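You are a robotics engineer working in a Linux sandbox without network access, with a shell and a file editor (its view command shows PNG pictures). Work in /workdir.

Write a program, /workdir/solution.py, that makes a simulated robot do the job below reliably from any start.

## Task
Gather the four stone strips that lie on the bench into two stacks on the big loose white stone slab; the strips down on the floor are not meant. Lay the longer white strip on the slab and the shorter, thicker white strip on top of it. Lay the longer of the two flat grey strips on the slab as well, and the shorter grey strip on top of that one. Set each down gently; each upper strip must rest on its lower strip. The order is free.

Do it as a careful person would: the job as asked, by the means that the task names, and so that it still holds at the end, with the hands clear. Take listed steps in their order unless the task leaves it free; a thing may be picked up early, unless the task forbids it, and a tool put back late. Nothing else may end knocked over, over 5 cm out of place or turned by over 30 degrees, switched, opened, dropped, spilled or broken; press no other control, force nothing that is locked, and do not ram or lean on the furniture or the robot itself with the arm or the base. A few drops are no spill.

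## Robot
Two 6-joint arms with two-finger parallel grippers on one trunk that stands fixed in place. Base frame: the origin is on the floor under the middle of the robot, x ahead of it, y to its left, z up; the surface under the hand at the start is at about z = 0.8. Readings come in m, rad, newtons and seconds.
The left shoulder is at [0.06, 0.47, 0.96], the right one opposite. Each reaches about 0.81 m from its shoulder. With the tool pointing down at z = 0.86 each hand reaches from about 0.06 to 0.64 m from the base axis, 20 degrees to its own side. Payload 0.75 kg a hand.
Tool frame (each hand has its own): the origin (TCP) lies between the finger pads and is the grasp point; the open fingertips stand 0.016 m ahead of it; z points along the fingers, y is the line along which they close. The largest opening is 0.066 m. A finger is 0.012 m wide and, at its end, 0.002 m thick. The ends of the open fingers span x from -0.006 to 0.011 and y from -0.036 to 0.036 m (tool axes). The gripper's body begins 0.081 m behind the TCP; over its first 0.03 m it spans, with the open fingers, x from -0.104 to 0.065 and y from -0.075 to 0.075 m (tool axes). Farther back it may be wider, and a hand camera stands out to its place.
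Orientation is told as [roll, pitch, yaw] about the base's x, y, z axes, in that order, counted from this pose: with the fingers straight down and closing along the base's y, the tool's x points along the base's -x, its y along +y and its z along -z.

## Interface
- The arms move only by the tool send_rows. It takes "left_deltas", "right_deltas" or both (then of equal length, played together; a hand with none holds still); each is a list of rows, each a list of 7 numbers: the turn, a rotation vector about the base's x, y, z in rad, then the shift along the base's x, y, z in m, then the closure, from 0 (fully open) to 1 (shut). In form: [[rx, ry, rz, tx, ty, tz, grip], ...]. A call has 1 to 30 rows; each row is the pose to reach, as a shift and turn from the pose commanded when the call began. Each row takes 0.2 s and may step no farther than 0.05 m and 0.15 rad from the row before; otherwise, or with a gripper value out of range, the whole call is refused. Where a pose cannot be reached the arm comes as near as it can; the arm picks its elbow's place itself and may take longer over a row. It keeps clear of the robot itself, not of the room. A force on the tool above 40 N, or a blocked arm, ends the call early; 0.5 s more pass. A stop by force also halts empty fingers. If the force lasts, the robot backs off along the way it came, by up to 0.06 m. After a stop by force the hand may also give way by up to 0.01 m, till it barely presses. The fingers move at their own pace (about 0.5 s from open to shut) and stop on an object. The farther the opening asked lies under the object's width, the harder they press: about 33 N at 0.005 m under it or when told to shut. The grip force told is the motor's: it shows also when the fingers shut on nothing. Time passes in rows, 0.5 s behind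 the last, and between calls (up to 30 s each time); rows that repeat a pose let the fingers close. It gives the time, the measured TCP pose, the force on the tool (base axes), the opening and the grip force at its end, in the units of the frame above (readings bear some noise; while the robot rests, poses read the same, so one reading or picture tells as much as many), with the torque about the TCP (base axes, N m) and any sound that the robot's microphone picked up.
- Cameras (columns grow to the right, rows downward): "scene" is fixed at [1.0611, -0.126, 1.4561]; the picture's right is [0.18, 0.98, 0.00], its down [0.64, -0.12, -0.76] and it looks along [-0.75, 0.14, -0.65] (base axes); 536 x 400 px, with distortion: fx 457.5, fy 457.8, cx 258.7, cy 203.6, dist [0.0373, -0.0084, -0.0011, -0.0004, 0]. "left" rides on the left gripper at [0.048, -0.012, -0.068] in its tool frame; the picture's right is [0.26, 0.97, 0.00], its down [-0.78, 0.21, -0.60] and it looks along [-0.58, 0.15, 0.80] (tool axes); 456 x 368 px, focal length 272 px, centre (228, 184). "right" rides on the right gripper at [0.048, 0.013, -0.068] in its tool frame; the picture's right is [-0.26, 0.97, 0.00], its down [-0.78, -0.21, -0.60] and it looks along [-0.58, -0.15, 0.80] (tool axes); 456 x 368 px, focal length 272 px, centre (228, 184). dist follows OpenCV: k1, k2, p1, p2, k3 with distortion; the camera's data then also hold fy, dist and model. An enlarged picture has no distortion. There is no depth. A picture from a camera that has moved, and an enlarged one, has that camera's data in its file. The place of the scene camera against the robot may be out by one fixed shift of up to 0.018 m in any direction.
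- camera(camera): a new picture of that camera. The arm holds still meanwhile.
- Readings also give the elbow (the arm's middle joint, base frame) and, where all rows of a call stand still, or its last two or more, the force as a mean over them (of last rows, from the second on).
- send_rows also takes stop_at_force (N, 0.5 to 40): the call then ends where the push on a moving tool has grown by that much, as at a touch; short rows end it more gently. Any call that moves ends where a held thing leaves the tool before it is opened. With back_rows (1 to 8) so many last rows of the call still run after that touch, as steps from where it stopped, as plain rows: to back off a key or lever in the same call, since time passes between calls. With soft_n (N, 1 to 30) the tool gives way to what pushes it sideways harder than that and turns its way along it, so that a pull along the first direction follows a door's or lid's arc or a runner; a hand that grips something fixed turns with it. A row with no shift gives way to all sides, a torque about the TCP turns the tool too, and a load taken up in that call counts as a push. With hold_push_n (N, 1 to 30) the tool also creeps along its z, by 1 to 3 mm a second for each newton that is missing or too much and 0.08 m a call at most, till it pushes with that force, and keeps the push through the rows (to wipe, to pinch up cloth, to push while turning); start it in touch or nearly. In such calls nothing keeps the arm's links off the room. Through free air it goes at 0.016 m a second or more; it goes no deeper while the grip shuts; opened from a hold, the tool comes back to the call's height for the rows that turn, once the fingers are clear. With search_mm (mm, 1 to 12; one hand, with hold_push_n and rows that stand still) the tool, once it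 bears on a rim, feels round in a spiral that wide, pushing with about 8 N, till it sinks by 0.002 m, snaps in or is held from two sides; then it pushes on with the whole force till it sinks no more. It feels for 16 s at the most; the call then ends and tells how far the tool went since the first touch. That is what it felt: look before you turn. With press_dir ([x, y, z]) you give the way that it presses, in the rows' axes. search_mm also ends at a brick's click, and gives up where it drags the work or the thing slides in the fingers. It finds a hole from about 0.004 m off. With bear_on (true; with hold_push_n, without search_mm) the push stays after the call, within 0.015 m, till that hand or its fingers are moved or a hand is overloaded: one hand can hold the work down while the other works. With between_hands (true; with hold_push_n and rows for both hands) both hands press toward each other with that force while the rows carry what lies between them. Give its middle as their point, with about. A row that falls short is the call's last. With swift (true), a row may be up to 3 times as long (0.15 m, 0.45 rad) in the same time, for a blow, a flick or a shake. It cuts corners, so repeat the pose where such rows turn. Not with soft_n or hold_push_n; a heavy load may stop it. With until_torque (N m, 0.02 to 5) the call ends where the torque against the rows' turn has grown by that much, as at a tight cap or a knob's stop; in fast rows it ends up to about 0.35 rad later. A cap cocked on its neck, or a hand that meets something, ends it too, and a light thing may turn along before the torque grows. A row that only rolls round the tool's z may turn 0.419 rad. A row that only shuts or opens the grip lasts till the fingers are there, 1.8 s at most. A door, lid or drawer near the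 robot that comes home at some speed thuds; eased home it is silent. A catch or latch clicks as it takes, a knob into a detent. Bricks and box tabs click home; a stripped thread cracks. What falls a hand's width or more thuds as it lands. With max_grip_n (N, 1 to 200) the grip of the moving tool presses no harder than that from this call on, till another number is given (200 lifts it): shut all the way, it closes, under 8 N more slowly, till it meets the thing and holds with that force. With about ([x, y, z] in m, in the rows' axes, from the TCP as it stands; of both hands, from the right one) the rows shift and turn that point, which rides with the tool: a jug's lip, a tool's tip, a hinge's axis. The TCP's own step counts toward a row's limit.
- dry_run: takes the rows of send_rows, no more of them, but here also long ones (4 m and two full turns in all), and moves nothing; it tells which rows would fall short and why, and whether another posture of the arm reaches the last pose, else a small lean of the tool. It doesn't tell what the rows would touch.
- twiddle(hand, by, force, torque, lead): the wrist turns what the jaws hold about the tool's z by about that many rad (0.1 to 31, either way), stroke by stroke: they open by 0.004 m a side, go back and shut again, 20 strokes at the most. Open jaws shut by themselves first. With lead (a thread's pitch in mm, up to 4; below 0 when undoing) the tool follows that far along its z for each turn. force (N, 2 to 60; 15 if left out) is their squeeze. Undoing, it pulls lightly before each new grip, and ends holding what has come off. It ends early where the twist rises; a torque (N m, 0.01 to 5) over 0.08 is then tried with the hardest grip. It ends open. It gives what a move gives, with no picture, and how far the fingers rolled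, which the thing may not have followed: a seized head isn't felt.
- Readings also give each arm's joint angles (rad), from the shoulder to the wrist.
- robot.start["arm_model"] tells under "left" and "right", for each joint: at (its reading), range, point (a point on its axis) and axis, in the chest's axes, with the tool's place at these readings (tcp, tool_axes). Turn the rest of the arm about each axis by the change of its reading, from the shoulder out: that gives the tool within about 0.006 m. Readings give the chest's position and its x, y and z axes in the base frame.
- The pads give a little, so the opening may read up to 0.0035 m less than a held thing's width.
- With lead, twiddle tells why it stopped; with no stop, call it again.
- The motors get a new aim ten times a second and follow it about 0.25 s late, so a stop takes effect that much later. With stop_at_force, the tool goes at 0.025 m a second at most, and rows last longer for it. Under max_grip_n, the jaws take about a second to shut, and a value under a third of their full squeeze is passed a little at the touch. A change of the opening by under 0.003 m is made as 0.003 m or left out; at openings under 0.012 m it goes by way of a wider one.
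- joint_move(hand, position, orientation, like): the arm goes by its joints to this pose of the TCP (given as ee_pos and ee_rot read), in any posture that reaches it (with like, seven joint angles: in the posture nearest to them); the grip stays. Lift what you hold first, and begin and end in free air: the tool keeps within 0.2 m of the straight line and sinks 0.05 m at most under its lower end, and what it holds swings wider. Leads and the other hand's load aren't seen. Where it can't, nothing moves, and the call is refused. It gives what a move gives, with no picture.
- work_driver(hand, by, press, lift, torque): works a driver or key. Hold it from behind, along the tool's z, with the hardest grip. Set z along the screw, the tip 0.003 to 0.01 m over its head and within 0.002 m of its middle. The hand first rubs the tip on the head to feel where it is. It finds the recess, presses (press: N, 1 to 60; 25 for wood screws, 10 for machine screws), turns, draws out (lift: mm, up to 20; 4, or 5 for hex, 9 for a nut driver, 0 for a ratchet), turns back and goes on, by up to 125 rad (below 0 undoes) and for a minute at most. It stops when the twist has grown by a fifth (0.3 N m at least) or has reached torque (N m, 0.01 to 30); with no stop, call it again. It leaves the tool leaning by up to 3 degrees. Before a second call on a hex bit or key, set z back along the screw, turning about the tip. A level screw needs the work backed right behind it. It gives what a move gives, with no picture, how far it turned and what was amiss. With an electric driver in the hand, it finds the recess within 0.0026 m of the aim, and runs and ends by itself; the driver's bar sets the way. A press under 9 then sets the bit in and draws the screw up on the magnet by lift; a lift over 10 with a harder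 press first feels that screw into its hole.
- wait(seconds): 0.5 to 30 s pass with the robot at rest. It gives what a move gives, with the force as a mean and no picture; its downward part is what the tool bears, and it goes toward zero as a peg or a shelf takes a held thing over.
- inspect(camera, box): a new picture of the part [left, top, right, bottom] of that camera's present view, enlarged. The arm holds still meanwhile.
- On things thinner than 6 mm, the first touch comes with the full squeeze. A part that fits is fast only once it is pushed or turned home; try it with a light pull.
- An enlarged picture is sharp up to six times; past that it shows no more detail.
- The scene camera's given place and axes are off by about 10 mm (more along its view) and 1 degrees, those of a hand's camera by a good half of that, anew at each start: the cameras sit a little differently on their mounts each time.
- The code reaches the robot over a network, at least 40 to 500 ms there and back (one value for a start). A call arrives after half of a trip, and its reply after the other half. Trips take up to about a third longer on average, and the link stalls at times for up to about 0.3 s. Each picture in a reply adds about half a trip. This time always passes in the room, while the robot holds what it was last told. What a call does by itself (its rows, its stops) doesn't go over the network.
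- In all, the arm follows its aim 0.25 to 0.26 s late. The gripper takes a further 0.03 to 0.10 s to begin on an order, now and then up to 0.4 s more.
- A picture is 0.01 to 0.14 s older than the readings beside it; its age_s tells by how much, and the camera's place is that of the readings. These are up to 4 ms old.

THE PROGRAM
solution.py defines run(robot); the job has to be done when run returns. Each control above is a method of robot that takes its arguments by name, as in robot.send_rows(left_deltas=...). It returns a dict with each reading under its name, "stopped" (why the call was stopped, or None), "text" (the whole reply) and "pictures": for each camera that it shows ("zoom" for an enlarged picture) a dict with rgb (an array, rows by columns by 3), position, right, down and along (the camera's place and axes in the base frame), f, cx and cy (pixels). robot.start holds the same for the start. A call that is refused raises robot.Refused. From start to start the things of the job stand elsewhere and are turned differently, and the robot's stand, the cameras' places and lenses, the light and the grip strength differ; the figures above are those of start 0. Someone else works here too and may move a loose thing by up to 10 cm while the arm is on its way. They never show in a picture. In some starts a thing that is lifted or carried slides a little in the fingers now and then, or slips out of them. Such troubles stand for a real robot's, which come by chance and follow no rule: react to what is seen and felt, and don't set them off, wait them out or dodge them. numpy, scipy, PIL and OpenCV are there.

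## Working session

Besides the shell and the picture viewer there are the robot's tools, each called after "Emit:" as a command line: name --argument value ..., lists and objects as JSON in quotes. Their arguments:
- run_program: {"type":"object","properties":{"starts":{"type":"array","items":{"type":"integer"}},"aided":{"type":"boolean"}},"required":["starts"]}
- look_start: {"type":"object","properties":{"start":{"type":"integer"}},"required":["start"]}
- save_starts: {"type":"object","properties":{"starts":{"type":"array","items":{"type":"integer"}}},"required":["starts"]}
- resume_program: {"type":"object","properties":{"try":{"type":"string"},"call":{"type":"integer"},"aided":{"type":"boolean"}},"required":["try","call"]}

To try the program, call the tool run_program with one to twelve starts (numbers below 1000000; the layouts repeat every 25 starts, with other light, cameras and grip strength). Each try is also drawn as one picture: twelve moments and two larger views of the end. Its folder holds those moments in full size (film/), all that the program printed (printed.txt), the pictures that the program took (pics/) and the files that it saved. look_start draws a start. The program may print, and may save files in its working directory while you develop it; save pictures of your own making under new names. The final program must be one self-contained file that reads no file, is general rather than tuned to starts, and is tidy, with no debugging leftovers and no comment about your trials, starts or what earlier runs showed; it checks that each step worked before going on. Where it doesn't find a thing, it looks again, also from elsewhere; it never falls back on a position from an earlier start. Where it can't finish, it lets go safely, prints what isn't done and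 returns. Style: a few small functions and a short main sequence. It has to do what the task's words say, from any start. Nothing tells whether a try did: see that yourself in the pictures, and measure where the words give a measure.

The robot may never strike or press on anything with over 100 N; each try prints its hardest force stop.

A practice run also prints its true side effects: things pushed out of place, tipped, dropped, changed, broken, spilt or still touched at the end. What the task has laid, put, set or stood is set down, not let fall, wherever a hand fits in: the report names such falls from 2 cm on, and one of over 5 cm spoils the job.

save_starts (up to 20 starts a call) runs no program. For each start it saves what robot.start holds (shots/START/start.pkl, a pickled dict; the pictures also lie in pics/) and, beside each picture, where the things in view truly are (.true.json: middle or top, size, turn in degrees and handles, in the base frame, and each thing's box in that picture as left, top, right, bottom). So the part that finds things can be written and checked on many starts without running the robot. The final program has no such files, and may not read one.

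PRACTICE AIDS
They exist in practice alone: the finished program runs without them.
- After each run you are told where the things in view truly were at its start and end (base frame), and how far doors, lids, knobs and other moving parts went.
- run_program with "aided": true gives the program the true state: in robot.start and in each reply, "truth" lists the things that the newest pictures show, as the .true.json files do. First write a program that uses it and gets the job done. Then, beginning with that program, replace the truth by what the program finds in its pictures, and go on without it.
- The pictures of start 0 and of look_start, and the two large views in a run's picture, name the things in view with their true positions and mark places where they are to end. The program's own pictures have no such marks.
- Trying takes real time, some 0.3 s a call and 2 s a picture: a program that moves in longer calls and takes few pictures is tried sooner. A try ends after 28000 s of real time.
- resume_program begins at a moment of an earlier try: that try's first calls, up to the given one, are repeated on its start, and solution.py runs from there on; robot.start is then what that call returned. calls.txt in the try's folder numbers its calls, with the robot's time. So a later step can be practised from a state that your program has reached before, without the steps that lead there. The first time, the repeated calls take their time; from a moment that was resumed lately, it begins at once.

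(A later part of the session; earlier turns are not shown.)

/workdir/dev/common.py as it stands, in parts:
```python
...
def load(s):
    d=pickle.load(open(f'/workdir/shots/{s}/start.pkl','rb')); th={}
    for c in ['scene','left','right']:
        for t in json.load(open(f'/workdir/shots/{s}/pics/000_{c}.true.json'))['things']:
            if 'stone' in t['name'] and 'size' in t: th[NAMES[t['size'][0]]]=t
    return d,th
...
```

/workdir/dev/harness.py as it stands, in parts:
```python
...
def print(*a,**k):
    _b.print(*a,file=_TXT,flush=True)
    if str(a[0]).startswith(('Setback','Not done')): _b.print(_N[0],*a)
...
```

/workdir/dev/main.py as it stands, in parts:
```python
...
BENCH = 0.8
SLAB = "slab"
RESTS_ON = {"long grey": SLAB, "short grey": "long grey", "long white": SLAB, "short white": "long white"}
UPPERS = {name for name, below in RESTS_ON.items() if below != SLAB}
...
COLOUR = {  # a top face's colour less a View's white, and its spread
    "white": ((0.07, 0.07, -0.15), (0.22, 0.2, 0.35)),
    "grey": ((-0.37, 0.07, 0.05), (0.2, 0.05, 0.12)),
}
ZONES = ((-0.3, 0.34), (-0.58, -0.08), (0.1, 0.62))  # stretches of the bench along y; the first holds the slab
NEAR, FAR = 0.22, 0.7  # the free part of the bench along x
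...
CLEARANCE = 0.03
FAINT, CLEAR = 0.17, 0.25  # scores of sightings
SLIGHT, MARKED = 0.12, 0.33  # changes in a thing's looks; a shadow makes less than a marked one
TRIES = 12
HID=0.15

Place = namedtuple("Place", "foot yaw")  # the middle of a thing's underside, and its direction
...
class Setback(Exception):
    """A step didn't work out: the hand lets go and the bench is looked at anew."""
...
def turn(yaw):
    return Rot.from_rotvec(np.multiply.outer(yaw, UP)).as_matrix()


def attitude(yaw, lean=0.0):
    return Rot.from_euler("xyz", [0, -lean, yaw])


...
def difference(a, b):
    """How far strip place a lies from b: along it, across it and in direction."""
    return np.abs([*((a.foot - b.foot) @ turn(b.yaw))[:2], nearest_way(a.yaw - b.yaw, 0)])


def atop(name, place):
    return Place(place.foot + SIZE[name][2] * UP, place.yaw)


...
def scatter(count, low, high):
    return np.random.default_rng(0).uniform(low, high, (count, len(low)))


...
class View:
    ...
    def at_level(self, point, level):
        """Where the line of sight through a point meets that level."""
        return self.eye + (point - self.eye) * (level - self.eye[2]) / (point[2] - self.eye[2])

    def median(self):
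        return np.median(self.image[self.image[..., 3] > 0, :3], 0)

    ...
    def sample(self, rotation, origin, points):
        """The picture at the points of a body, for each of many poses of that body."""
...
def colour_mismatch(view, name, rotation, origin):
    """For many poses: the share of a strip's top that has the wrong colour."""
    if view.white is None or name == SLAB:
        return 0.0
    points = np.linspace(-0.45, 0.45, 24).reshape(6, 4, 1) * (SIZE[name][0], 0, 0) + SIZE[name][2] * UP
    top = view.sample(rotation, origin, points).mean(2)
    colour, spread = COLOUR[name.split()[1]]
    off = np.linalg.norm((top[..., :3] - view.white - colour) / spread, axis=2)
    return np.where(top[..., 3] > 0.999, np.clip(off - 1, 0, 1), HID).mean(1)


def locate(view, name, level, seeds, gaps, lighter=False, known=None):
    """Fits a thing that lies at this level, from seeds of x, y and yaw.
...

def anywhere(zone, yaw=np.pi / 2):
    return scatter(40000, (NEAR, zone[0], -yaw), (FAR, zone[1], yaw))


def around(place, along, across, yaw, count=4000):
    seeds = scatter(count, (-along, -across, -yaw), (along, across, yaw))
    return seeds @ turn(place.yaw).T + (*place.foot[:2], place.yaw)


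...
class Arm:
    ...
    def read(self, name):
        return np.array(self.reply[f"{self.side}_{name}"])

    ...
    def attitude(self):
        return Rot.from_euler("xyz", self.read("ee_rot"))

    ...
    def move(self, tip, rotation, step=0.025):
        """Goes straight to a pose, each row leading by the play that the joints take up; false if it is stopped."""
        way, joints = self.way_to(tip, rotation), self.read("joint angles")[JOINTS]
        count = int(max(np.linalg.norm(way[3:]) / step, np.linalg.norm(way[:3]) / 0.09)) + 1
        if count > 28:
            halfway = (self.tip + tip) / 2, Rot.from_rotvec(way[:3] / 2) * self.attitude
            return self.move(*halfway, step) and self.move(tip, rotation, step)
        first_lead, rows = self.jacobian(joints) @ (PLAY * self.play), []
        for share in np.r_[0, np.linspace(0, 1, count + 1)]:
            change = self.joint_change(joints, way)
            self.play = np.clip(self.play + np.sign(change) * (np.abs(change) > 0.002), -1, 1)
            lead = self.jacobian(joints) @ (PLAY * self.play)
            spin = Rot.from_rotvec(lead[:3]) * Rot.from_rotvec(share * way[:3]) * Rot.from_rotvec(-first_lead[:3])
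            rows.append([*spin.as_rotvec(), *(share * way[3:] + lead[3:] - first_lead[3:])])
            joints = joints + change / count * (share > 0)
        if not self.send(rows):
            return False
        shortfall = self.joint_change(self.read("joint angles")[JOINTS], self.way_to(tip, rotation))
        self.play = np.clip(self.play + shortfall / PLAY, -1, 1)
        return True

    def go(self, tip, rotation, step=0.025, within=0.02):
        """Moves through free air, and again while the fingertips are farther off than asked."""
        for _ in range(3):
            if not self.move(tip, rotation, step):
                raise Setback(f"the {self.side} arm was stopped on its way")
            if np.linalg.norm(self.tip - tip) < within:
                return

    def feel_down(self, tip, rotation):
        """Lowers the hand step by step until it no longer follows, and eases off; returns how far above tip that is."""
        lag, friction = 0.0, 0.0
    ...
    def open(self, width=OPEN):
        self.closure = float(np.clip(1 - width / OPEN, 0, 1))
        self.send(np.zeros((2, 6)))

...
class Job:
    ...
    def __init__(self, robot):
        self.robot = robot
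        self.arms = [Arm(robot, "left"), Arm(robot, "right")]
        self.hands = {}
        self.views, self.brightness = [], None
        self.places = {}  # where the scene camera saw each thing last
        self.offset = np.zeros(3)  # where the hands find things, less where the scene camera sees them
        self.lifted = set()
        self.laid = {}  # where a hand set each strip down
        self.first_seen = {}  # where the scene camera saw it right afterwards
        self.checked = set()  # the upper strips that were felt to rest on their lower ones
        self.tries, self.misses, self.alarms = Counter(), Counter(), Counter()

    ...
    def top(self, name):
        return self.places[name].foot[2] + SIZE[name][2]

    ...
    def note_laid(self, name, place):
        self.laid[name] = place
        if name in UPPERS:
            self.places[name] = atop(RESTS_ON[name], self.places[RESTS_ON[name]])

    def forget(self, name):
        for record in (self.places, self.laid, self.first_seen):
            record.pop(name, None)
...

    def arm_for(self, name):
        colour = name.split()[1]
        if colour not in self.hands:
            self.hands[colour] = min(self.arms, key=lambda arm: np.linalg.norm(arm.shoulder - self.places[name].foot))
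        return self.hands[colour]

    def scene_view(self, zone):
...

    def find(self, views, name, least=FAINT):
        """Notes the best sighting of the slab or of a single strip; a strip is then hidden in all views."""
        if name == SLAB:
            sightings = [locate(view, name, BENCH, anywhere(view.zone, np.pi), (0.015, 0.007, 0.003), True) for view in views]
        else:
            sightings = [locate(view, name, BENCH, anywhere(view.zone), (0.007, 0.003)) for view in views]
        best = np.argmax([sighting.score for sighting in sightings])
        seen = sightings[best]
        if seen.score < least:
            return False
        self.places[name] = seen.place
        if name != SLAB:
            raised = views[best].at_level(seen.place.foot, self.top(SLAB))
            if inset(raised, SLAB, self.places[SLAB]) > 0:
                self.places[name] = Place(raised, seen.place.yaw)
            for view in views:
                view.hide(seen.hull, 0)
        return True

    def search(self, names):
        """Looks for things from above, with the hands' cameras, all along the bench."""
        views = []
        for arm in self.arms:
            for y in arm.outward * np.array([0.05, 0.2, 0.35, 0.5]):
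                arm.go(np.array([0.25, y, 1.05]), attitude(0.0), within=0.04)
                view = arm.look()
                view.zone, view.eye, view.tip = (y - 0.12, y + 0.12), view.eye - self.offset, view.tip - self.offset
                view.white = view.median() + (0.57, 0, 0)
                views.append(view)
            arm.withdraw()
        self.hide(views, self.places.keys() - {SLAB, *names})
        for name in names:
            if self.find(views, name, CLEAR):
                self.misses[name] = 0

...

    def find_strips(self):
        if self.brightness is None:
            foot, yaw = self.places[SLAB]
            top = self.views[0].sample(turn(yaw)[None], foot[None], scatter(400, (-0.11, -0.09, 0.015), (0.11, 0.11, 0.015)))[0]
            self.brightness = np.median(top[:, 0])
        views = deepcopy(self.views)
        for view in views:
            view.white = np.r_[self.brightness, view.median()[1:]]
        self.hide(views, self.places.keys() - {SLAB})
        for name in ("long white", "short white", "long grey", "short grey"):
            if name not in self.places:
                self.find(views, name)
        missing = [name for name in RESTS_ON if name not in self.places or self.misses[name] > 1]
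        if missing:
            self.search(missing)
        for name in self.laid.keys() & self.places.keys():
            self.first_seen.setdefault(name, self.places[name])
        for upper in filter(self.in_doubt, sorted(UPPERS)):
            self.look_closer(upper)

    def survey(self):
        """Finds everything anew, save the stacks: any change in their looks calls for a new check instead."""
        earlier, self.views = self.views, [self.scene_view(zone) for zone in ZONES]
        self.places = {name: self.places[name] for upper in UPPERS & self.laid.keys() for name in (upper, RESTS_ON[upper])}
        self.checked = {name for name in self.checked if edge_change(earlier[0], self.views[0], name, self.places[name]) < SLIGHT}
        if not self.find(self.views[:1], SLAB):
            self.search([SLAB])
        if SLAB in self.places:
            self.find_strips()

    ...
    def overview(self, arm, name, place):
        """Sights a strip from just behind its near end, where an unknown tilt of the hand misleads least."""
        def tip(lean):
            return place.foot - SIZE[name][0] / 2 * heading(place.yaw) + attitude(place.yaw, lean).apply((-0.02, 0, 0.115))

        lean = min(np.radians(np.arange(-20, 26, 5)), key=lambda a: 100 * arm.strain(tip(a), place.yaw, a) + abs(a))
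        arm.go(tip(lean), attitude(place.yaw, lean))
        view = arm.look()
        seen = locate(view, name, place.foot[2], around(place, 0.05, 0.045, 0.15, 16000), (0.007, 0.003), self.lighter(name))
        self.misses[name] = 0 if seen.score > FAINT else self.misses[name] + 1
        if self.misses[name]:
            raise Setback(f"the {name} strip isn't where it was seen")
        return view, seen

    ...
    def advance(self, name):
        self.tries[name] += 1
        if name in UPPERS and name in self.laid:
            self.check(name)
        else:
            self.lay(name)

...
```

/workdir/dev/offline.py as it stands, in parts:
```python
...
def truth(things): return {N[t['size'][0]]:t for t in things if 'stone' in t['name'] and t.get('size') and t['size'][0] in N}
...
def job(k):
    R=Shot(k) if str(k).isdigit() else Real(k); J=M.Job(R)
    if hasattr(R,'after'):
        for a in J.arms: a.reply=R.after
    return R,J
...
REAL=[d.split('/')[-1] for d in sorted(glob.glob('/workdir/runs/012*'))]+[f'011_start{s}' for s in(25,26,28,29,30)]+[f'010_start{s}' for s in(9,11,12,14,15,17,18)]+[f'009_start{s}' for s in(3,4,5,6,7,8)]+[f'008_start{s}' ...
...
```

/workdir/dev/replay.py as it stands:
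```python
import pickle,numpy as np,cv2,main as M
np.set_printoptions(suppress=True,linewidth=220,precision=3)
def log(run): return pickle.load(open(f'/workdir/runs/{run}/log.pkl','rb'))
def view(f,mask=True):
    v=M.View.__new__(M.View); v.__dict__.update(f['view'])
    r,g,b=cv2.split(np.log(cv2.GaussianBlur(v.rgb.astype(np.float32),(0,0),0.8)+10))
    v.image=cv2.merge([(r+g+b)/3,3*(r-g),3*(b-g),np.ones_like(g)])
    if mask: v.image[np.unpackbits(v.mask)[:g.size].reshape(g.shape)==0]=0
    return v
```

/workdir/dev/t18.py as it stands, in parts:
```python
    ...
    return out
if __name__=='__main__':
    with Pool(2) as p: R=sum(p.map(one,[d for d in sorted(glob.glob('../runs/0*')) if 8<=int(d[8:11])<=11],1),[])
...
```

```bash
cd /workdir/dev; cat > t19.py <<'E'
from offline import *
from main import *
from multiprocessing import Pool
cv2.setNumThreads(1); np.set_printoptions(precision=2)
def one(k):
    R,J=job(k); views=[J.scene_view(z) for z in ZONES]; out=[]
    J.find(views[:1],SLAB); foot,yaw=J.places[SLAB]; off=foot-(*R.truth['slab']['centre'][:2],.8)
    br=np.median(views[0].sample(turn(yaw)[None],foot[None],scatter(400,(-.11,-.09,.015),(.11,.11,.015)))[0][:,0])
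    for n in RESTS_ON:
        t=R.truth[n]; P=Place(np.append(t['centre'][:2],.8)+off,np.radians(t['yaw'])); best=None
        for v in views:
            if not v.zone[0]-.05<P.foot[1]<v.zone[1]+.05: continue
            v.white=np.r_[br,v.median()[1:]]; r=locate(v,n,.8,around(P,.025,.022,.06,3000),(.007,.003))
            if best is None or r.score>best[0].score: best=r,v
        r,v=best; H=r.hull[4:]; pts=np.linspace((H[1]+H[2])/2,(H[0]+H[3])/2,28)[2:-2].reshape(6,4,3)
        c=v.sample(np.eye(3)[None],np.zeros((1,3)),pts)[0].mean(1); c=c[c[:,3]>.999,:3]-v.white
        col,sp=COLOUR[n.split()[1]]; mm=np.clip(np.linalg.norm((c-col)/sp,axis=1)-1,0,1).mean()
        out.append((k,n,round(float(r.score),2),round(float(mm),2),np.median(c,0),c.min(0),c.max(0)))
    return out
if __name__=='__main__':
    with Pool(2) as p: R=sum(p.map(one,REAL,1),[])
    for n in RESTS_ON:
        A=[r for r in R if r[1]==n]; print(n,sorted(a[2] for a in A)[:12])
        for a in sorted(A,key=lambda r:-r[3])[:4]: print('   ',*a)
E
export OMP_NUM_THREADS=1 OPENBLAS_NUM_THREADS=1; time python t19.py
```

```text
long grey [0.3, 0.34, 0.35, 0.36, 0.36, 0.36, 0.36, 0.36, 0.37, 0.37, 0.37, 0.37]
    012_start27 long grey 0.44 0.0 [-0.26  0.07  0.02] [-0.34  0.06 -0.  ] [-0.23  0.07  0.03]
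    012_start31 long grey 0.47 0.0 [-0.31  0.07  0.04] [-0.35  0.06  0.02] [-0.26  0.1   0.04]
    012_start32 long grey 0.36 0.0 [-0.3   0.08  0.04] [-0.42  0.07  0.02] [-0.26  0.09  0.06]
    012_start33 long grey 0.46 0.0 [-0.32  0.07  0.01] [-0.39  0.06 -0.01] [-0.28  0.08  0.02]
short grey [0.19, 0.3, 0.33, 0.33, 0.34, 0.34, 0.34, 0.34, 0.34, 0.35, 0.35, 0.36]
    017_start64 short grey 0.19 0.33 [-0.63  0.07  0.06] [-0.72  0.07  0.03] [-0.49  0.08  0.09]
    012_start39 short grey 0.35 0.23 [-0.6   0.07  0.06] [-0.7   0.06  0.03] [-0.46  0.07  0.09]
    017_start51 short grey 0.34 0.12 [-0.54  0.07  0.05] [-0.63  0.05  0.01] [-0.42  0.07  0.09]
    012_start36 short grey 0.37 0.07 [-0.52  0.06  0.09] [-0.59  0.05  0.06] [-0.47  0.07  0.12]
long white [0.45, 0.45, 0.45, 0.46, 0.46, 0.47, 0.47, 0.48, 0.48, 0.48, 0.48, 0.48]
    012_start34 long white 0.47 0.01 [0.   0.03 0.  ] [-0.11  0.02 -0.01] [0.04 0.04 0.05]
    012_start27 long white 0.54 0.0 [ 0.04  0.06 -0.36] [-0.01  0.03 -0.42] [ 0.06  0.09 -0.16]
    012_start31 long white 0.45 0.0 [ 0.07  0.04 -0.02] [ 0.01  0.03 -0.06] [0.11 0.05 0.01]
    012_start32 long white 0.51 0.0 [0.07 0.03 0.05] [-0.    0.02  0.04] [0.11 0.03 0.06]
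short white [0.31, 0.41, 0.43, 0.43, 0.43, 0.43, 0.43, 0.43, 0.44, 0.45, 0.45, 0.45]
    011_start26 short white 0.31 0.15 [-0.16  0.04  0.03] [-0.21  0.02  0.02] [-0.09  0.04  0.06]
    017_start69 short white 0.41 0.09 [-0.09  0.02  0.02] [-0.18  0.02 -0.01] [-0.02  0.02  0.07]
    008_start19 short white 0.44 0.01 [-0.02  0.02  0.02] [-0.1   0.01 -0.  ] [0.03 0.03 0.06]
    012_start27 short white 0.49 0.0 [ 0.03  0.06 -0.33] [-0.01  0.04 -0.42] [ 0.06  0.11 -0.16]
real	0m31.600s
user	1m1.276s
sys	0m0.734s
```

```bash
cd /workdir/dev; cat > ed.py <<'E'
class Ed:
    def __init__(s,p='/workdir/dev/main.py'): s.p=p; s.s=open(p).read()
    def __call__(s,a,b):
        assert s.s.count(a)==1,(s.s.count(a),a); s.s=s.s.replace(a,b)
    def save(s): compile(s.s,'m','exec'); open(s.p,'w').write(s.s)
E
python - <<'E'
from ed import Ed
rep=Ed()
rep('''    "white": ((0.07, 0.07, -0.15), (0.22, 0.2, 0.35)),
    "grey": ((-0.37, 0.07, 0.05), (0.2, 0.05, 0.12)),''','''    "white": ((0.03, 0.07, -0.13), (0.26, 0.2, 0.35)),
    "grey": ((-0.45, 0.07, 0.05), (0.28, 0.05, 0.12)),''')
rep('\nHID=0.15','')
rep('np.clip(off - 1, 0, 1), HID)','np.clip(off - 1, 0, 1), 0.15)')
rep('FAINT, CLEAR = 0.17, 0.25','FAINT, CLEAR = 0.17, 0.3')
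rep('''    def find(self, views, name, least=FAINT):
        """Notes the best sighting of the slab or of a single strip; a strip is then hidden in all views."""
        if name == SLAB:
            sightings = [locate(view, name, BENCH, anywhere(view.zone, np.pi), (0.015, 0.007, 0.003), True) for view in views]
        else:
            sightings = [locate(view, name, BENCH, anywhere(view.zone), (0.007, 0.003)) for view in views]
        best = np.argmax([sighting.score for sighting in sightings])
        seen = sightings[best]
        if seen.score < least:
            return False
        self.places[name] = seen.place
        if name != SLAB:
            raised = views[best].at_level(seen.place.foot, self.top(SLAB))
''','''    def find(self, views, name, expected=None):
        """Notes a clear sighting of a thing, or else a faint one where it is expected; a strip is then hidden."""
        def best(seeds, level, gaps):
            sightings = ((locate(view, name, level, seeds(view), gaps, name == SLAB), view) for view in views)
            return max(sightings, key=lambda pair: pair[0].score)

        seen, view = best(lambda view: anywhere(view.zone), BENCH, (0.015, 0.007, 0.003)[name != SLAB:])
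        if seen.score < CLEAR:
            if not expected:
                return False
            seen, view = best(lambda view: around(expected, 0.03, 0.03, 0.1), expected.foot[2], (0.007, 0.003))
            if seen.score < FAINT:
                return False
        self.places[name] = Place(view.at_level(seen.place.foot, BENCH), seen.place.yaw)
        if name != SLAB:
            raised = view.at_level(seen.place.foot, self.top(SLAB))
''')
rep('''def anywhere(zone, yaw=np.pi / 2):
    return scatter(40000, (NEAR, zone[0], -yaw), (FAR, zone[1], yaw))''','''def anywhere(zone):
    return scatter(40000, (NEAR, zone[0], -np.pi), (FAR, zone[1], np.pi))''')
rep('''            for y in arm.outward * np.array([0.05, 0.2, 0.35, 0.5]):
                arm.go(np.array([0.25, y, 1.05]), attitude(0.0), within=0.04)''','''            for y in arm.outward * np.arange(0.05, 0.6, 0.1):
                arm.go(np.array([NEAR, y, 1.05]), attitude(0.0))''')
rep('if self.find(views, name, CLEAR):','if self.find(views, name):')
rep('''    def find_strips(self):''','''    def find_strips(self, expected):''')
rep('''                self.find(views, name)
        missing''','''                self.find(views, name, expected.get(name))
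        missing''')
rep('''        earlier, self.views = self.views, [self.scene_view(zone) for zone in ZONES]
''','''        earlier, self.views = self.views, [self.scene_view(zone) for zone in ZONES]
        expected = {name: place for name, place in self.places.items() if not self.misses[name]}
''')
rep('if not self.find(self.views[:1], SLAB):','if not self.find(self.views[:1], SLAB, expected.get(SLAB)):')
rep('self.find_strips()','self.find_strips(expected)')
rep('''            self.places[name] = atop(RESTS_ON[name], self.places[RESTS_ON[name]])
''','''            self.places[name] = atop(RESTS_ON[name], self.places[RESTS_ON[name]])
        else:
            self.places[name] = Place(place.foot - self.offset, place.yaw)
''')
rep('around(place, 0.05, 0.045, 0.15, 16000)','around(place, 0.06, 0.065, 0.15, 28000)')
# B
rep('''        count = int(max(np.linalg.norm(way[3:]) / step, np.linalg.norm(way[:3]) / 0.09)) + 1
        if count > 28:
            halfway = (self.tip + tip) / 2, Rot.from_rotvec(way[:3] / 2) * self.attitude
            return self.move(*halfway, step) and self.move(tip, rotation, step)
''','''        count = min(int(max(np.linalg.norm(way[3:]) / step, np.linalg.norm(way[:3]) / 0.09)) + 1, 27)
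''')
rep('''            if np.linalg.norm(self.tip - tip) < within:
                return
''','''            if np.linalg.norm(self.tip - tip) < within:
                return
        if np.linalg.norm(self.tip - tip) > 0.04:
            raise Setback(f"the {self.side} arm doesn't reach far enough")
''')
rep('''    def arm_for(self, name):
        colour = name.split()[1]
        if colour not in self.hands:
            self.hands[colour] = min(self.arms, key=lambda arm: np.linalg.norm(arm.shoulder - self.places[name].foot))
        return self.hands[colour]
''','''    def assign_arm(self, lower):
        """Gives both strips of a stack to the nearer arm."""
        pair = [name for name, below in RESTS_ON.items() if lower in (name, below)]
        middle = np.mean([self.places[name].foot for name in pair if name in self.places], 0)
        self.arm_for.update(dict.fromkeys(pair, min(self.arms, key=lambda arm: np.linalg.norm(arm.shoulder - middle))))
''')
rep('self.hands = {}','self.arm_for = {}')
import re
rep.s=re.sub(r'self\.arm_for\((\w+)\)',r'self.arm_for[\1]',rep.s)
rep('''        self.tries[name] += 1
''','''        self.tries[name] += 1
        if name not in UPPERS:
            self.assign_arm(name)
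''')
rep.save()
E
grep -n "arm_for" main.py; cat t6.py t7.py | head -80
```

```text
478:        self.arm_for = {}
526:        self.arm_for.update(dict.fromkeys(pair, min(self.arms, key=lambda arm: np.linalg.norm(arm.shoulder - middle))))
587:        lower, arm = RESTS_ON[upper], self.arm_for[upper]
655:            arm = self.arm_for[name]
762:        arm, below = self.arm_for[name], RESTS_ON[name]
774:        arm, place = self.arm_for[upper], self.laid[upper]
from replay import *
import sys,inspect
from main import *
B=[f for f in pickle.load(open('bench.pkl','rb')) if 'overview' in f['where'] and f['run'] not in('008_start7',) and not(f['run']=='008_start5' and f['i']>100)]
def make(mode):
    def edge_match(view,name,rotation,origin,gap,lighter):
        points,normals,weights=probes(name,gap)
        inside,outside=view.sample(rotation,origin,points).swapaxes(0,1)
        seen=np.float32(inside[...,3]+outside[...,3]>1.999)
        n=np.maximum(seen.sum(1),1)
        step=np.einsum("nk...,nk...c->cn...",seen,inside-outside)[:3]/n
        ins=np.einsum("nk...,nk...c->cn...",seen,inside)[:3]/n
        seen=seen.mean(1)
        edge=np.sqrt(step[0]**2+step[1]**2+step[2]**2); edge/=edge+.1
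        pol=step[0,:,0]+2.5*step[1,:,0]>0
        if lighter:
            if 'A' in mode: edge[:,0]*=np.where(pol,1,.3)
            if 'C' in mode: edge[:,0]*=np.where(pol|(ins[0,:,0]>view.med),1,.3)
        if 'U' in mode:
            w=seen[:,0]*weights; mean=(ins[:,:,0]*w).sum(-1,keepdims=True)/np.maximum(w.sum(-1,keepdims=True),1e-6)
            dev=((ins[:,:,0]-mean)**2).sum(0)
            edge[:,0]*=1/(1+dev/.2**2)
        eye=np.einsum("nji,nj->ni",rotation,view.eye-origin)
        facing=(eye@normals.T-(points[:,:,0].mean((0,1))*normals).sum(1))/eye[:,2:]
        bottom=.5*np.clip(facing*SIZE[name][2]/.006,0,1)
        counts=np.stack([1-bottom,bottom],1)*seen*weights
        m=(counts*(edge-.35)).sum((1,2))
        if EX[0] is not None:
            # exclude poses whose picture is near the reference's
            P=np.array([(-.4*SIZE[name][0],0,SIZE[name][2]),(.4*SIZE[name][0],0,SIZE[name][2])])
            X=np.einsum('nij,kj->nki',rotation,P)+origin[:,None]
            X=view.eye+(X-view.eye)*((EX[0].foot[2]-view.eye[2])/(X[...,2]-view.eye[2]))[...,None]
            ac=np.abs((X-EX[0].foot)@turn(EX[0].yaw))[...,1].max(1)
            m=m-(ac<.012)
        return m,counts.sum((1,2))
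    return edge_match
EX=[None]
def makec(mode):
    k=float(mode.split('V')[1]) if 'V' in mode else None
    def colour_mismatch(view,name,rotation,origin):
        if k is None: return 0.
        points=np.linspace(-0.45,0.45,24).reshape(6,4,1)*(SIZE[name][0],0,0)+SIZE[name][2]*UP
        top=view.sample(rotation,origin,points).mean(2); seen=top[...,3]>.999
        mean=(top[...,:3]*seen[...,None]).sum(1,keepdims=True)/np.maximum(seen.sum(1),1)[:,None,None]
        off=np.linalg.norm((top[...,:3]-mean)/COLOUR[name.split()[1]][1],axis=2)*k
        return (np.clip(off-1,0,1)*seen).mean(1)
    return colour_mismatch
modes=sys.argv[1:]
R={m:[] for m in modes}
for f in B:
    v=view(f); v.med=np.median(v.image[...,0][v.image[...,3]>0]); name=f['parts'][0]; t=f['truth'][name]
    lo,hi,n=f['seeds']; c=(lo+hi)/2; P=Place(np.append(c[:2],f['level']),c[2]); li=f['a'][0]
    T=Place(np.append(t['centre'][:2],f['level']),np.radians(t['yaw'])); out=[]
    for m in modes:
        M.edge_match=make(m); M.colour_mismatch=makec(m); EX[0]=None
        r=M.locate(v,name,f['level'],around(P,.05,.045,.15,16000),(.007,.003),li)
        d=difference(r.place,T)*(1e3,1e3,57.3)
        top=r.hull[4:]; ax=(top[0]+top[3]-top[1]-top[2]); EX[0]=Place(top.mean(0),np.arctan2(ax[1],ax[0]))
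        w=M.locate(v,name,f['level'],around(P,.05,.045,.15,16000),(.007,.003),li)
        out.append(f"{m}: {r.score:.2f} w{w.score:.2f} {d.round(0).astype(int)}"); R[m].append((r.score,w.score,*d))
    if min(R[m][-1][0]-R[m][-1][1] for m in modes)<.17: print(f['run'],f['i'],name,' | '.join(out))
for m in modes:
    r=np.array(R[m]); print(m,'min score',np.sort(r[:,0])[:4],'max wrong',np.sort(r[:,1])[-4:],'min margin',np.sort(r[:,0]-r[:,1])[:5],'rms',np.sqrt((r[:,2:]**2).mean(0)))
# refit all logged fits of a kind with the present code
from replay import *
from main import *
import sys,glob,time
for d in sorted(sum((glob.glob(f'../runs/{p}*') for p in sys.argv[2:]),[])):
    L,F=log(d[8:])
    for i,f in enumerate(F):
        name=f['parts'][0]; t=f['truth'].get(name); v=view(f)
        lo,hi,n=f['seeds']; c=(lo+hi)/2; P=Place(np.append(c[:2],f['level']),c[2])
        if sys.argv[1]=='slab' and name=='slab': seeds=anywhere(v.zone,np.pi); a=[True]
        elif sys.argv[1]=='hover' and 'hover' in f['where']: seeds=around(P,0,.018,.15); a=[f['a'][0],Place(*f['a'][1])]
        else: continue
        t0=time.process_time(); r=locate(v,name,f['level'],seeds,f['gaps'],*a); t0=time.process_time()-t0
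        T=Place(np.append(t['centre'][:2],f['level']),np.radians(t['yaw']))
        ch=difference(r.place,Place(*f['place']))*(1e3,1e3,57.3)
        if (ch>(6,2,1.5)).any() or abs(r.score-f['score'])>.04 or (name=='slab' and abs((r.place.yaw-f['place'][1]+np.pi)%(2*np.pi)-np.pi)>.1):
            print(d[8:],i,name,f"{f['score']:.2f}->{r.score:.2f}/{r.share:.2f}",'change',ch.round(0),'err',(difference(Place(*f['place']),T)*(1e3,1e3,57.3)).round(0),'->',(difference(r.place,T)*(1e3,1e3,57.3)).round(0),f'{t0:.1f}s')
```

```bash
cd /workdir/dev; cat > t20.py <<'E'
# logged overviews, fitted anew from wide, shifted seeds
import pickle,glob,numpy as np,sys
from main import *
from replay import *
from multiprocessing import Pool
cv2.setNumThreads(1)
def one(d):
    L,F=pickle.load(open(d+'/log.pkl','rb')); out=[]; seen=set()
    for i,f in enumerate(F):
        if 'pick.overview' not in f['where'] or f['score']<.2: continue
        n=f['parts'][0]; key=(n,tuple(np.round(f['truth'][n]['centre'],2)))
        if key in seen: continue
        seen.add(key); v=view(f); P=Place(*f['place'])
        for sh in(-.055,0,.055):
            G=Place(P.foot+turn(P.yaw)@(0.02,sh,0),P.yaw+.04)
            r=locate(v,n,f['level'],around(G,.06,.065,.15,28000),(.007,.003),f['a'][0])
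            out.append((d[8:],i,n,sh,round(float(r.score),2),round(float(f['score']),2),difference(r.place,P)))
    return out
if __name__=='__main__':
    with Pool(2) as p: R=sum(p.map(one,[d for d in sorted(glob.glob('../runs/0*')) if 9<=int(d[8:11])<=11 and '011_start27' not in d],1),[])
    print(len(R))
    for r in R:
        if (r[6]>(.015,.008,.06)).any(): print(*r)
E
export OMP_NUM_THREADS=1 OPENBLAS_NUM_THREADS=1; time python t20.py
```

```text
multiprocessing.pool.RemoteTraceback: 
"""
Traceback (most recent call last):
  File "/workdir/dev/t20.py", line 16, in one
    r=locate(v,n,f['level'],around(G,.06,.065,.15,28000),(.007,.003),f['a'][0])
  File "/workdir/dev/main.py", line 276, in locate
    x, score = climb(rate, x, stride)
               ~~~~~^^^^^^^^^^^^^^^^^
  File "/workdir/dev/main.py", line 131, in climb
    rates = np.concatenate([rate(part) for part in np.array_split(seeds, len(seeds) // 1000 + 1)])
                            ~~~~^^^^^^
  File "/workdir/dev/main.py", line 266, in rate
    return match - 0.5 * colour_mismatch(view, name, rotation, origin) - 0.004 * doubt
                         ~~~~~~~~~~~~~~~^^^^^^^^^^^^^^^^^^^^^^^^^^^^^^
  File "/workdir/dev/main.py", line 237, in colour_mismatch
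    if view.white is None or name == SLAB:
       ^^^^^^^^^^
AttributeError: 'View' object has no attribute 'white'. Did you mean: 'hide'?
"""

The above exception was the direct cause of the following exception:

Traceback (most recent call last):
  File "/workdir/dev/t20.py", line 20, in <module>
    with Pool(2) as p: R=sum(p.map(one,[d for d in sorted(glob.glob('../runs/0*')) if 9<=int(d[8:11])<=11 and '011_start27' not in d],1),[])
                             ~~~~~^^^^^^^^^^^^^^^^^^^^^^^^^^^^^^^^^^^^^^^^^^^^^^^^^^^^^^^^^^^^^^^^^^^^^^^^^^^^^^^^^^^^^^^^^^^^^^^^^^^^^^
AttributeError: 'View' object has no attribute 'white'

real	0m1.161s
user	0m1.026s
sys	0m0.694s
```

```bash
cd /workdir/dev; sed -i "s/v=M.View.__new__(M.View); v.__dict__/v=M.View.__new__(M.View); v.white=None; v.__dict__/" replay.py; export OMP_NUM_THREADS=1 OPENBLAS_NUM_THREADS=1; time python t20.py
```

```text
306
009_start8 29 short grey -0.055 0.27 0.2 [0.101 0.009 0.044]
009_start8 29 short grey 0 0.4 0.2 [0.025 0.029 0.001]
009_start8 29 short grey 0.055 0.4 0.2 [0.025 0.03  0.001]
009_start8 44 short grey 0 0.36 0.27 [0.01  0.01  0.015]
009_start8 44 short grey 0.055 0.36 0.27 [0.01  0.008 0.016]
011_start25 80 short grey 0 0.17 0.2 [0.027 0.004 0.026]
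011_start25 80 short grey 0.055 0.24 0.2 [0.01  0.019 0.003]
011_start25 267 long white -0.055 0.22 0.27 [0.016 0.005 0.013]
011_start25 458 long grey -0.055 0.19 0.22 [0.021 0.001 0.052]
011_start25 458 long grey 0.055 0.18 0.22 [0.001 0.007 0.081]
011_start30 105 short white 0.055 0.45 0.46 [0.018 0.006 0.003]
real	0m40.911s
user	1m14.513s
sys	0m3.284s
```

```bash
cd /workdir/runs; grep -n "" 011_start29/log.txt | sed -n 28,95p | cut -c1-200; sed -n 28,40p 011_start29/calls.txt | cut -c1-160
```

```text
28: 31 right carry.g.go                   tip [ 0.4091 -0.1734  0.8468] yaw 0.3 err [-7. -0.  6.] [-0.5 -0.5  1.5] F [-11.1 -10.1  -3.9] w 0.0336 
29:Setback: TEST DROP of long grey at step 1 of 3
30:      TRUTH long grey [0.409, -0.186, 0.806] 0.0 tilt 0 [0.8, 0.812]
31:Setback: the long grey strip slipped out of the fingers.
32: 35 right withdraw.rise                tip [ 0.411  -0.1701  0.9113] yaw 0.2 err [2. 0. 0.] [0.7 1.  2. ] F [-0.8  0.8 -8.5] w 0.0198 
33: 37 right withdraw.go                  tip [ 0.2316 -0.2987  1.0422] yaw 0.2 err [ 10. -15.   4.] [ 1.6  1.3 12.2] F [8.6 7.9 3.9] w 0.0656 
34:40 SURVEY {'slab': [0.52], 'long white': [0.52, 0.1, 0.52], 'short white': [0.08, 0.1, 0.49], 'long grey': [0.41, 0.42, 0.13], 'short grey': [0.11, 0.45, 0.14]} checked set()
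35:      slab         [ 0.3591 -0.0652  0.8   ] 178.0 truth [0.37, -0.035, 0.807] 178.0 tilt 0
36:      long white   [0.3626 0.1252 0.8   ] 1.8 truth [0.37, 0.153, 0.81] 2.0 tilt 0
37:      short white  [0.3698 0.3689 0.8   ] 21.0 truth [0.374, 0.395, 0.815] 21.0 tilt 0
38:      long grey    [ 0.3966 -0.2171  0.8   ] -0.7 truth [0.409, -0.186, 0.806] 0.0 tilt 0
39:      short grey   [ 0.3787 -0.4034  0.8   ] 43.9 truth [0.392, -0.369, 0.806] 44.0 tilt 0
40:=== PICK long grey
41: 41 right pick.overview.go             tip [ 0.235  -0.1937  0.9109] yaw -0.7 err [-19.   9.   1.] [-2.4 -3.1 -4.1] F [ -5.9 -10.5  -1.7] w 0.0656 
42:   fit#29 pick.overview.locate ['long grey'] [ 0.4097 -0.187   0.8   ] yaw -4.2 score 0.48/1.00 tilt [-1.1 -1. ] 0.2s
43: 45 right pick.hover.go                tip [ 0.4074 -0.1901  0.8324] yaw -4.1 err [-1.  9.  1.] [-2.4 -3.1 -4.6] F [-11.5  -9.4   0.5] w 0.0576 
44: 46 right pick.hover.go                tip [ 0.41   -0.1868  0.8361] yaw -4.6 err [-1.  5. -7.] [ 0.3  0.2 -0.9] F [-11.7 -10.2  -0.1] w 0.0576 
45:   fit#30 pick.hover.locate ['long grey'] [ 0.41   -0.1808  0.8   ] yaw -4.3 score 0.29/0.63 tilt [-0.6 -1.5] 0.2s
46:   CHANGE long grey 0.0 call 49
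47: 50 right pick.hover.go                tip [ 0.4104 -0.1801  0.8348] yaw -4.6 err [-1.  5. -4.] [ 0.4  0.8 -2.2] F [-11.2 -10.7  -0.5] w 0.0576 
48:   fit#31 pick.hover.locate ['long grey'] [ 0.4147 -0.1813  0.8   ] yaw -4.4 score 0.30/0.65 tilt [-0.9 -0.8] 0.2s
49:   CHANGE long grey 0.0 call 53
50: 54 right pick.feel_down               tip [ 0.4131 -0.1828  0.8207] yaw -4.6 err [-4.  7. -3.] [-1.6 -1.6 -4.2] F [-3.1 -2.6  3.7] w 0.0576 
51: 55 right pick.feel_down               tip [ 0.4137 -0.1838  0.8154] yaw -4.0 err [-1.  3.  8.] [-1.  -2.5  3. ] F [-3.2 -3.5 14.5] w 0.057 
52:Setback: the fingers didn't shut on the long grey strip.
53: 59 right withdraw.rise                tip [ 0.4154 -0.1832  0.8731] yaw -4.2 err [-2.  1. -7.] [1.3 0.6 0.1] F [-1.2 -0.1 -8.3] w 0.0198 
54: 61 right withdraw.go                  tip [ 0.2329 -0.2985  1.0404] yaw -0.5 err [ 14. -10.  -9.] [ 2.9  1.5 10.4] F [8.7 7.8 5.1] w 0.0659 
55:64 SURVEY {'slab': [0.52], 'long white': [0.52, 0.11, 0.52], 'short white': [0.07, 0.1, 0.49], 'long grey': [0.41, 0.43, 0.17], 'short grey': [0.12, 0.45, 0.15]} checked set()
56:      slab         [ 0.3591 -0.0653  0.8   ] 178.0 truth [0.37, -0.035, 0.807] 178.0 tilt 0
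57:      long white   [0.3625 0.1251 0.8   ] 1.9 truth [0.37, 0.153, 0.81] 2.0 tilt 0
58:      short white  [0.3698 0.3689 0.8   ] 20.9 truth [0.374, 0.395, 0.815] 21.0 tilt 0
59:      long grey    [ 0.3967 -0.2171  0.8   ] -0.8 truth [0.409, -0.186, 0.806] 0.0 tilt 0
60:      short grey   [ 0.3785 -0.4037  0.8   ] 44.0 truth [0.392, -0.369, 0.806] 44.0 tilt 0
61:=== PICK long grey
62: 65 right pick.overview.go             tip [ 0.2379 -0.1867  0.9114] yaw -0.7 err [-19.  12.   2.] [-1.4 -2.1 -3.6] F [ -6.7 -11.2  -0.7] w 0.0659 
63:   fit#45 pick.overview.locate ['long grey'] [ 0.4089 -0.1896  0.8   ] yaw -4.3 score 0.48/1.00 tilt [ 0.5 -1. ] 0.2s
64: 69 right pick.hover.go                tip [ 0.404  -0.1915  0.8293] yaw -4.4 err [-8. 15. -1.] [-4.9 -1.9 -7.7] F [-11.3  -8.2   1.1] w 0.0579 
65: 70 right pick.hover.go                tip [ 0.4094 -0.1892  0.8338] yaw -4.4 err [ 1.  7. -1.] [ 0.5  0.4 -3.2] F [-2.5 -0.5 -7.7] w 0.0579 
66:   fit#46 pick.hover.locate ['long grey'] [ 0.411  -0.1814  0.8   ] yaw -4.4 score 0.30/0.63 tilt [ 0.5 -1.2] 0.2s
67:   CHANGE long grey 0.0 call 73
68: 74 right pick.hover.go                tip [ 0.4115 -0.1801  0.8363] yaw -4.4 err [ 2. -0.  1.] [ 0.5  1.3 -0.7] F [-12.2 -10.3   0.2] w 0.0579 
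69:   fit#47 pick.hover.locate ['long grey'] [ 0.4156 -0.1823  0.8   ] yaw -4.2 score 0.30/0.65 tilt [ 1.  -1.1] 0.2s
70:   CHANGE long grey 0.0 call 77
71: 78 right pick.feel_down               tip [ 0.4185 -0.1821  0.8256] yaw -4.4 err [-0. -5. -4.] [ 2.8  0.2 -0.9] F [-4.  -2.7  4.1] w 0.0579 
72: 79 right pick.feel_down               tip [ 0.4167 -0.1837  0.8154] yaw -4.2 err [-2. -5. -1.] [ 1.  -1.4 -0.2] F [ 6.3  3.4 12.3] w 0.0573 
73: 80 right pick.feel_down               tip [ 0.4174 -0.183   0.8149] yaw -3.4 err [  6. -11.  14.] [ 1.7 -0.7  5.6] F [ 2.1 -0.4 21. ] w 0.0566 
74:Setback: the fingers didn't shut on the long grey strip.
75: 84 right withdraw.rise                tip [ 0.4168 -0.1801  0.8723] yaw -3.9 err [-2.  6. -2.] [2.  3.  0.2] F [-1.3 -0.3 -9. ] w 0.0198 
76: 86 right withdraw.go                  tip [ 0.2325 -0.297   1.042 ] yaw 0.0 err [ 17. -12.   0.] [ 2.5  3.  12. ] F [8.8 7.7 4.1] w 0.0659 
77:89 SURVEY {'slab': [0.52], 'long white': [0.52, 0.11, 0.52], 'short white': [0.08, 0.1, 0.49], 'long grey': [0.41, 0.42, 0.17], 'short grey': [0.12, 0.45, 0.14]} checked set()
78:      slab         [ 0.3589 -0.0653  0.8   ] -182.0 truth [0.37, -0.035, 0.807] 178.0 tilt 0
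79:      long white   [0.3625 0.1252 0.8   ] 1.9 truth [0.37, 0.153, 0.81] 2.0 tilt 0
80:      short white  [0.3698 0.3688 0.8   ] 20.9 truth [0.374, 0.395, 0.815] 21.0 tilt 0
81:      long grey    [ 0.3967 -0.2171  0.8   ] -0.9 truth [0.409, -0.186, 0.806] 0.0 tilt 0
82:      short grey   [ 0.3779 -0.404   0.8   ] 43.9 truth [0.392, -0.369, 0.806] 44.0 tilt 0
83:=== PICK long grey
84: 90 right pick.overview.go             tip [ 0.2377 -0.1887  0.9134] yaw -0.8 err [-19.   8.   2.] [-0.7 -1.8 -1.6] F [-5.3 -9.9 -0.8] w 0.0659 
85:   fit#61 pick.overview.locate ['long grey'] [ 0.4092 -0.1865  0.8   ] yaw -4.4 score 0.48/1.00 tilt [-1.2 -0.7] 0.2s
86: 94 right pick.hover.go                tip [ 0.4062 -0.1878  0.8313] yaw -4.3 err [-2.  9.  1.] [-3.  -1.3 -5.7] F [-12.3  -9.5   1.7] w 0.0579 
87: 95 right pick.hover.go                tip [ 0.4107 -0.1864  0.8348] yaw -4.6 err [ 4.  2. -4.] [ 1.5  0.1 -2.2] F [-2.4 -1.3 -8. ] w 0.0579 
88:   fit#62 pick.hover.locate ['long grey'] [ 0.411  -0.1811  0.8   ] yaw -4.3 score 0.29/0.63 tilt [-0.8 -1.6] 0.2s
89:   CHANGE long grey 0.0 call 98
90: 99 right pick.hover.go                tip [ 0.4108 -0.1821  0.8363] yaw -4.3 err [-1.  3. -0.] [-0.3 -1.  -0.7] F [-12.2 -11.5   0.1] w 0.0579 
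91:   fit#63 pick.hover.locate ['long grey'] [ 0.4156 -0.1817  0.8   ] yaw -4.2 score 0.29/0.65 tilt [-0.7 -1.2] 0.2s
92:   CHANGE long grey 0.0 call 102
93:103 right pick.feel_down               tip [ 0.4167 -0.1821  0.8262] yaw -4.3 err [ 3. -2. -1.] [ 1.1 -0.4 -0.2] F [-10.9  -7.9   2.5] w 0.0579 
94:104 right pick.feel_down               tip [ 0.4143 -0.1833  0.8157] yaw -4.1 err [-2.  0.  3.] [-1.3 -1.6 -0.5] F [ 1.3 -0.4  6.8] w 0.0579 
95:105 right pick.feel_down               tip [ 0.4164 -0.1803  0.8153] yaw -3.9 err [ 5. -3.  6.] [0.8 1.4 5.9] F [-13.1 -11.2  11.7] w 0.0573 
28 47.2 s send_rows
29 48.6 s send_rows
30 50.7 s send_rows
31 52.8 s send_rows
32 54.6 s send_rows
33 56.1 s send_rows
34 57.5 s send_rows
35 60.0 s send_rows
36 61.6 s send_rows
37 65.1 s send_rows
38 65.5 s inspect
39 66.0 s inspect
40 66.5 s inspect
```

```bash
cd /workdir/runs; grep -h "grip Grip" 0{08,09,10,11}_*/log.txt | sed -E 's/.*name=.([a-z ]+).*hang=(np.float64\()?([0-9.e-]+).*/\1 \3/' | python3 -c "
import sys,collections
D=collections.defaultdict(list)
for l in sys.stdin:
    *n,h=l.split(); D[' '.join(n)].append(round(float(h)*1e3))
for n,h in D.items(): print(n,sorted(h))
"; for r in 011_start25 011_start28 011_start29; do echo $r; grep -B3 "Setback: \(the fingers\|a finger\)" $r/log.txt | grep feel_down | cut -c1-150 | awk 'NR%3==0' | head -8; done
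```

```text
long grey [0, 0, 0, 0, 0, 0, 0, 0, 0, 0, 0, 1, 1, 1, 1, 1, 1, 1, 1, 2, 2, 2, 2, 3, 3]
short grey [0, 0, 0, 0, 0, 0, 0, 1, 1, 1, 1, 1, 1, 1, 1, 2, 2, 2, 2, 2, 3]
long white [0, 0, 0, 0, 0, 0, 0, 0, 0, 0, 1, 1, 1, 1, 1, 1, 2, 2, 2, 2, 3, 10, 13]
short white [0, 0, 0, 0, 0, 0, 0, 0, 1, 1, 1, 1, 1, 1, 1, 2, 2, 2, 2, 2, 2, 2, 2]
011_start25
171 right pick.feel_down               tip [ 0.4091 -0.1571  0.8212] yaw -6.2 err [-2.  3. -7.] [-0.7 -2.2 -2.4] F [2.8 3.3 6.5] w 0.0439 
247 right pick.feel_down               tip [ 0.4101 -0.0804  0.8295] yaw 9.1 err [ 6. -8.  3.] [1.4 1.4 0.5] F [1.8 1.5 5.2] w 0.0439 
270 right pick.feel_down               tip [ 0.3984 -0.0608  0.828 ] yaw 8.2 err [ 6. -7.  1.] [0.7 1.5 5. ] F [ 5.1  9.1 20.5] w 0.0443 
319 right pick.feel_down               tip [0.4607 0.0274 0.8325] yaw 7.6 err [ -1. -14.  10.] [0.7 1.1 3. ] F [ 5.7 12.4 10. ] w 0.0443 
347 right pick.feel_down               tip [0.4775 0.0406 0.8326] yaw 9.4 err [ 8. -8. -6.] [0.6 0.5 7.2] F [ 0.8  2.5 14.8] w 0.0443 
381 right pick.feel_down               tip [ 0.3796 -0.1474  0.8121] yaw -6.5 err [ 3. -3.  0.] [1.  0.9 2.6] F [-1.  -0.1 17.6] w 0.0436 
412 right pick.feel_down               tip [ 0.3373 -0.1395  0.8122] yaw -6.0 err [16. -5. -4.] [1.6 2.3 2.8] F [10.6 10.1 15.2] w 0.0439 
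444 right pick.feel_down               tip [ 0.3624 -0.1449  0.8123] yaw -6.4 err [ 5. -3. -2.] [0.  0.3 2.8] F [ 4.7  6.8 18.5] w 0.0436 
011_start28
 55 right pick.feel_down               tip [ 0.3996 -0.1449  0.8167] yaw 6.0 err [ 9. -4. 11.] [ 1.  -1.   6.4] F [ 2.5  0.2 24.2] w 0.0561 
 76 right pick.feel_down               tip [ 0.4019 -0.1421  0.8169] yaw 5.6 err [ 0. -5.  2.] [ 1.4 -0.5  6.7] F [ 2.2 -0.4 24.1] w 0.0561 
115 right pick.feel_down               tip [ 0.3962 -0.1415  0.8245] yaw 6.1 err [-5.  2.  0.] [ 0.2  0.3 -1.7] F [3.5 3.1 6.8] w 0.0578 
140 right pick.feel_down               tip [ 0.3976 -0.14    0.8262] yaw 6.4 err [-2. -0.  1.] [0.7 0.5 1.4] F [3.1 3.2 6.5] w 0.0581 
161 right pick.feel_down               tip [ 0.4007 -0.1405  0.8244] yaw 6.4 err [-6.  8.  3.] [ 0.2 -0.4 -1.8] F [2.8 2.7 6.4] w 0.0578 
182 right pick.feel_down               tip [ 0.3993 -0.1435  0.8171] yaw 6.1 err [-4.  4. -2.] [-0.1 -2.8  3.4] F [ 1.   0.  14.2] w 0.0574 
203 right pick.feel_down               tip [ 0.3989 -0.1408  0.8169] yaw 6.7 err [ 8. -8.  7.] [0.5 0.6 6.4] F [-4.6 -7.2 20.7] w 0.0564 
246 right pick.feel_down               tip [ 0.4012 -0.1417  0.8224] yaw 6.1 err [-0.  3. -1.] [ 1.  -1.3 -3.6] F [4.3 5.  4.9] w 0.0578 
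011_start29
 78 right pick.feel_down               tip [ 0.4185 -0.1821  0.8256] yaw -4.4 err [-0. -5. -4.] [ 2.8  0.2 -0.9] F [-4.  -2.7  4.1] w 0.0579 
104 right pick.feel_down               tip [ 0.4143 -0.1833  0.8157] yaw -4.1 err [-2.  0.  3.] [-1.3 -1.6 -0.5] F [ 1.3 -0.4  6.8] w 0.0579 
130 right pick.feel_down               tip [ 0.4094 -0.182   0.8153] yaw -4.2 err [-0. -2.  1.] [ 0.  -1.  -0.4] F [ 2.4  2.  10.6] w 0.0576 
156 right pick.feel_down               tip [ 0.4136 -0.1791  0.8155] yaw -3.9 err [-0. -2.  4.] [-1.5  0.6 -0. ] F [ 2.1  1.8 11.1] w 0.0576 
182 right pick.feel_down               tip [ 0.4146 -0.1806  0.8153] yaw -4.7 err [ 2. -3.  3.] [-0.5 -1.8  0.4] F [ 1.5  2.6 12.1] w 0.0576 
203 right pick.feel_down               tip [ 0.4198 -0.1775  0.8267] yaw -5.2 err [ 2. -6. -2.] [ 2.6  0.7 -1.4] F [-12.   -9.2   2.5] w 0.0579 
228 right pick.feel_down               tip [ 0.4144 -0.1778  0.824 ] yaw -4.9 err [-5.  5.  3.] [-1.   0.7 -1.8] F [2.2 1.3 5.7] w 0.0579 
255 right pick.feel_down               tip [ 0.4146 -0.1796  0.8167] yaw -5.0 err [-2.  5.  1.] [-1.2 -1.4 -0.1] F [-5.9 -5.1  3.7] w 0.0579 grep: 008_*/log.txt: No such file or directory
```

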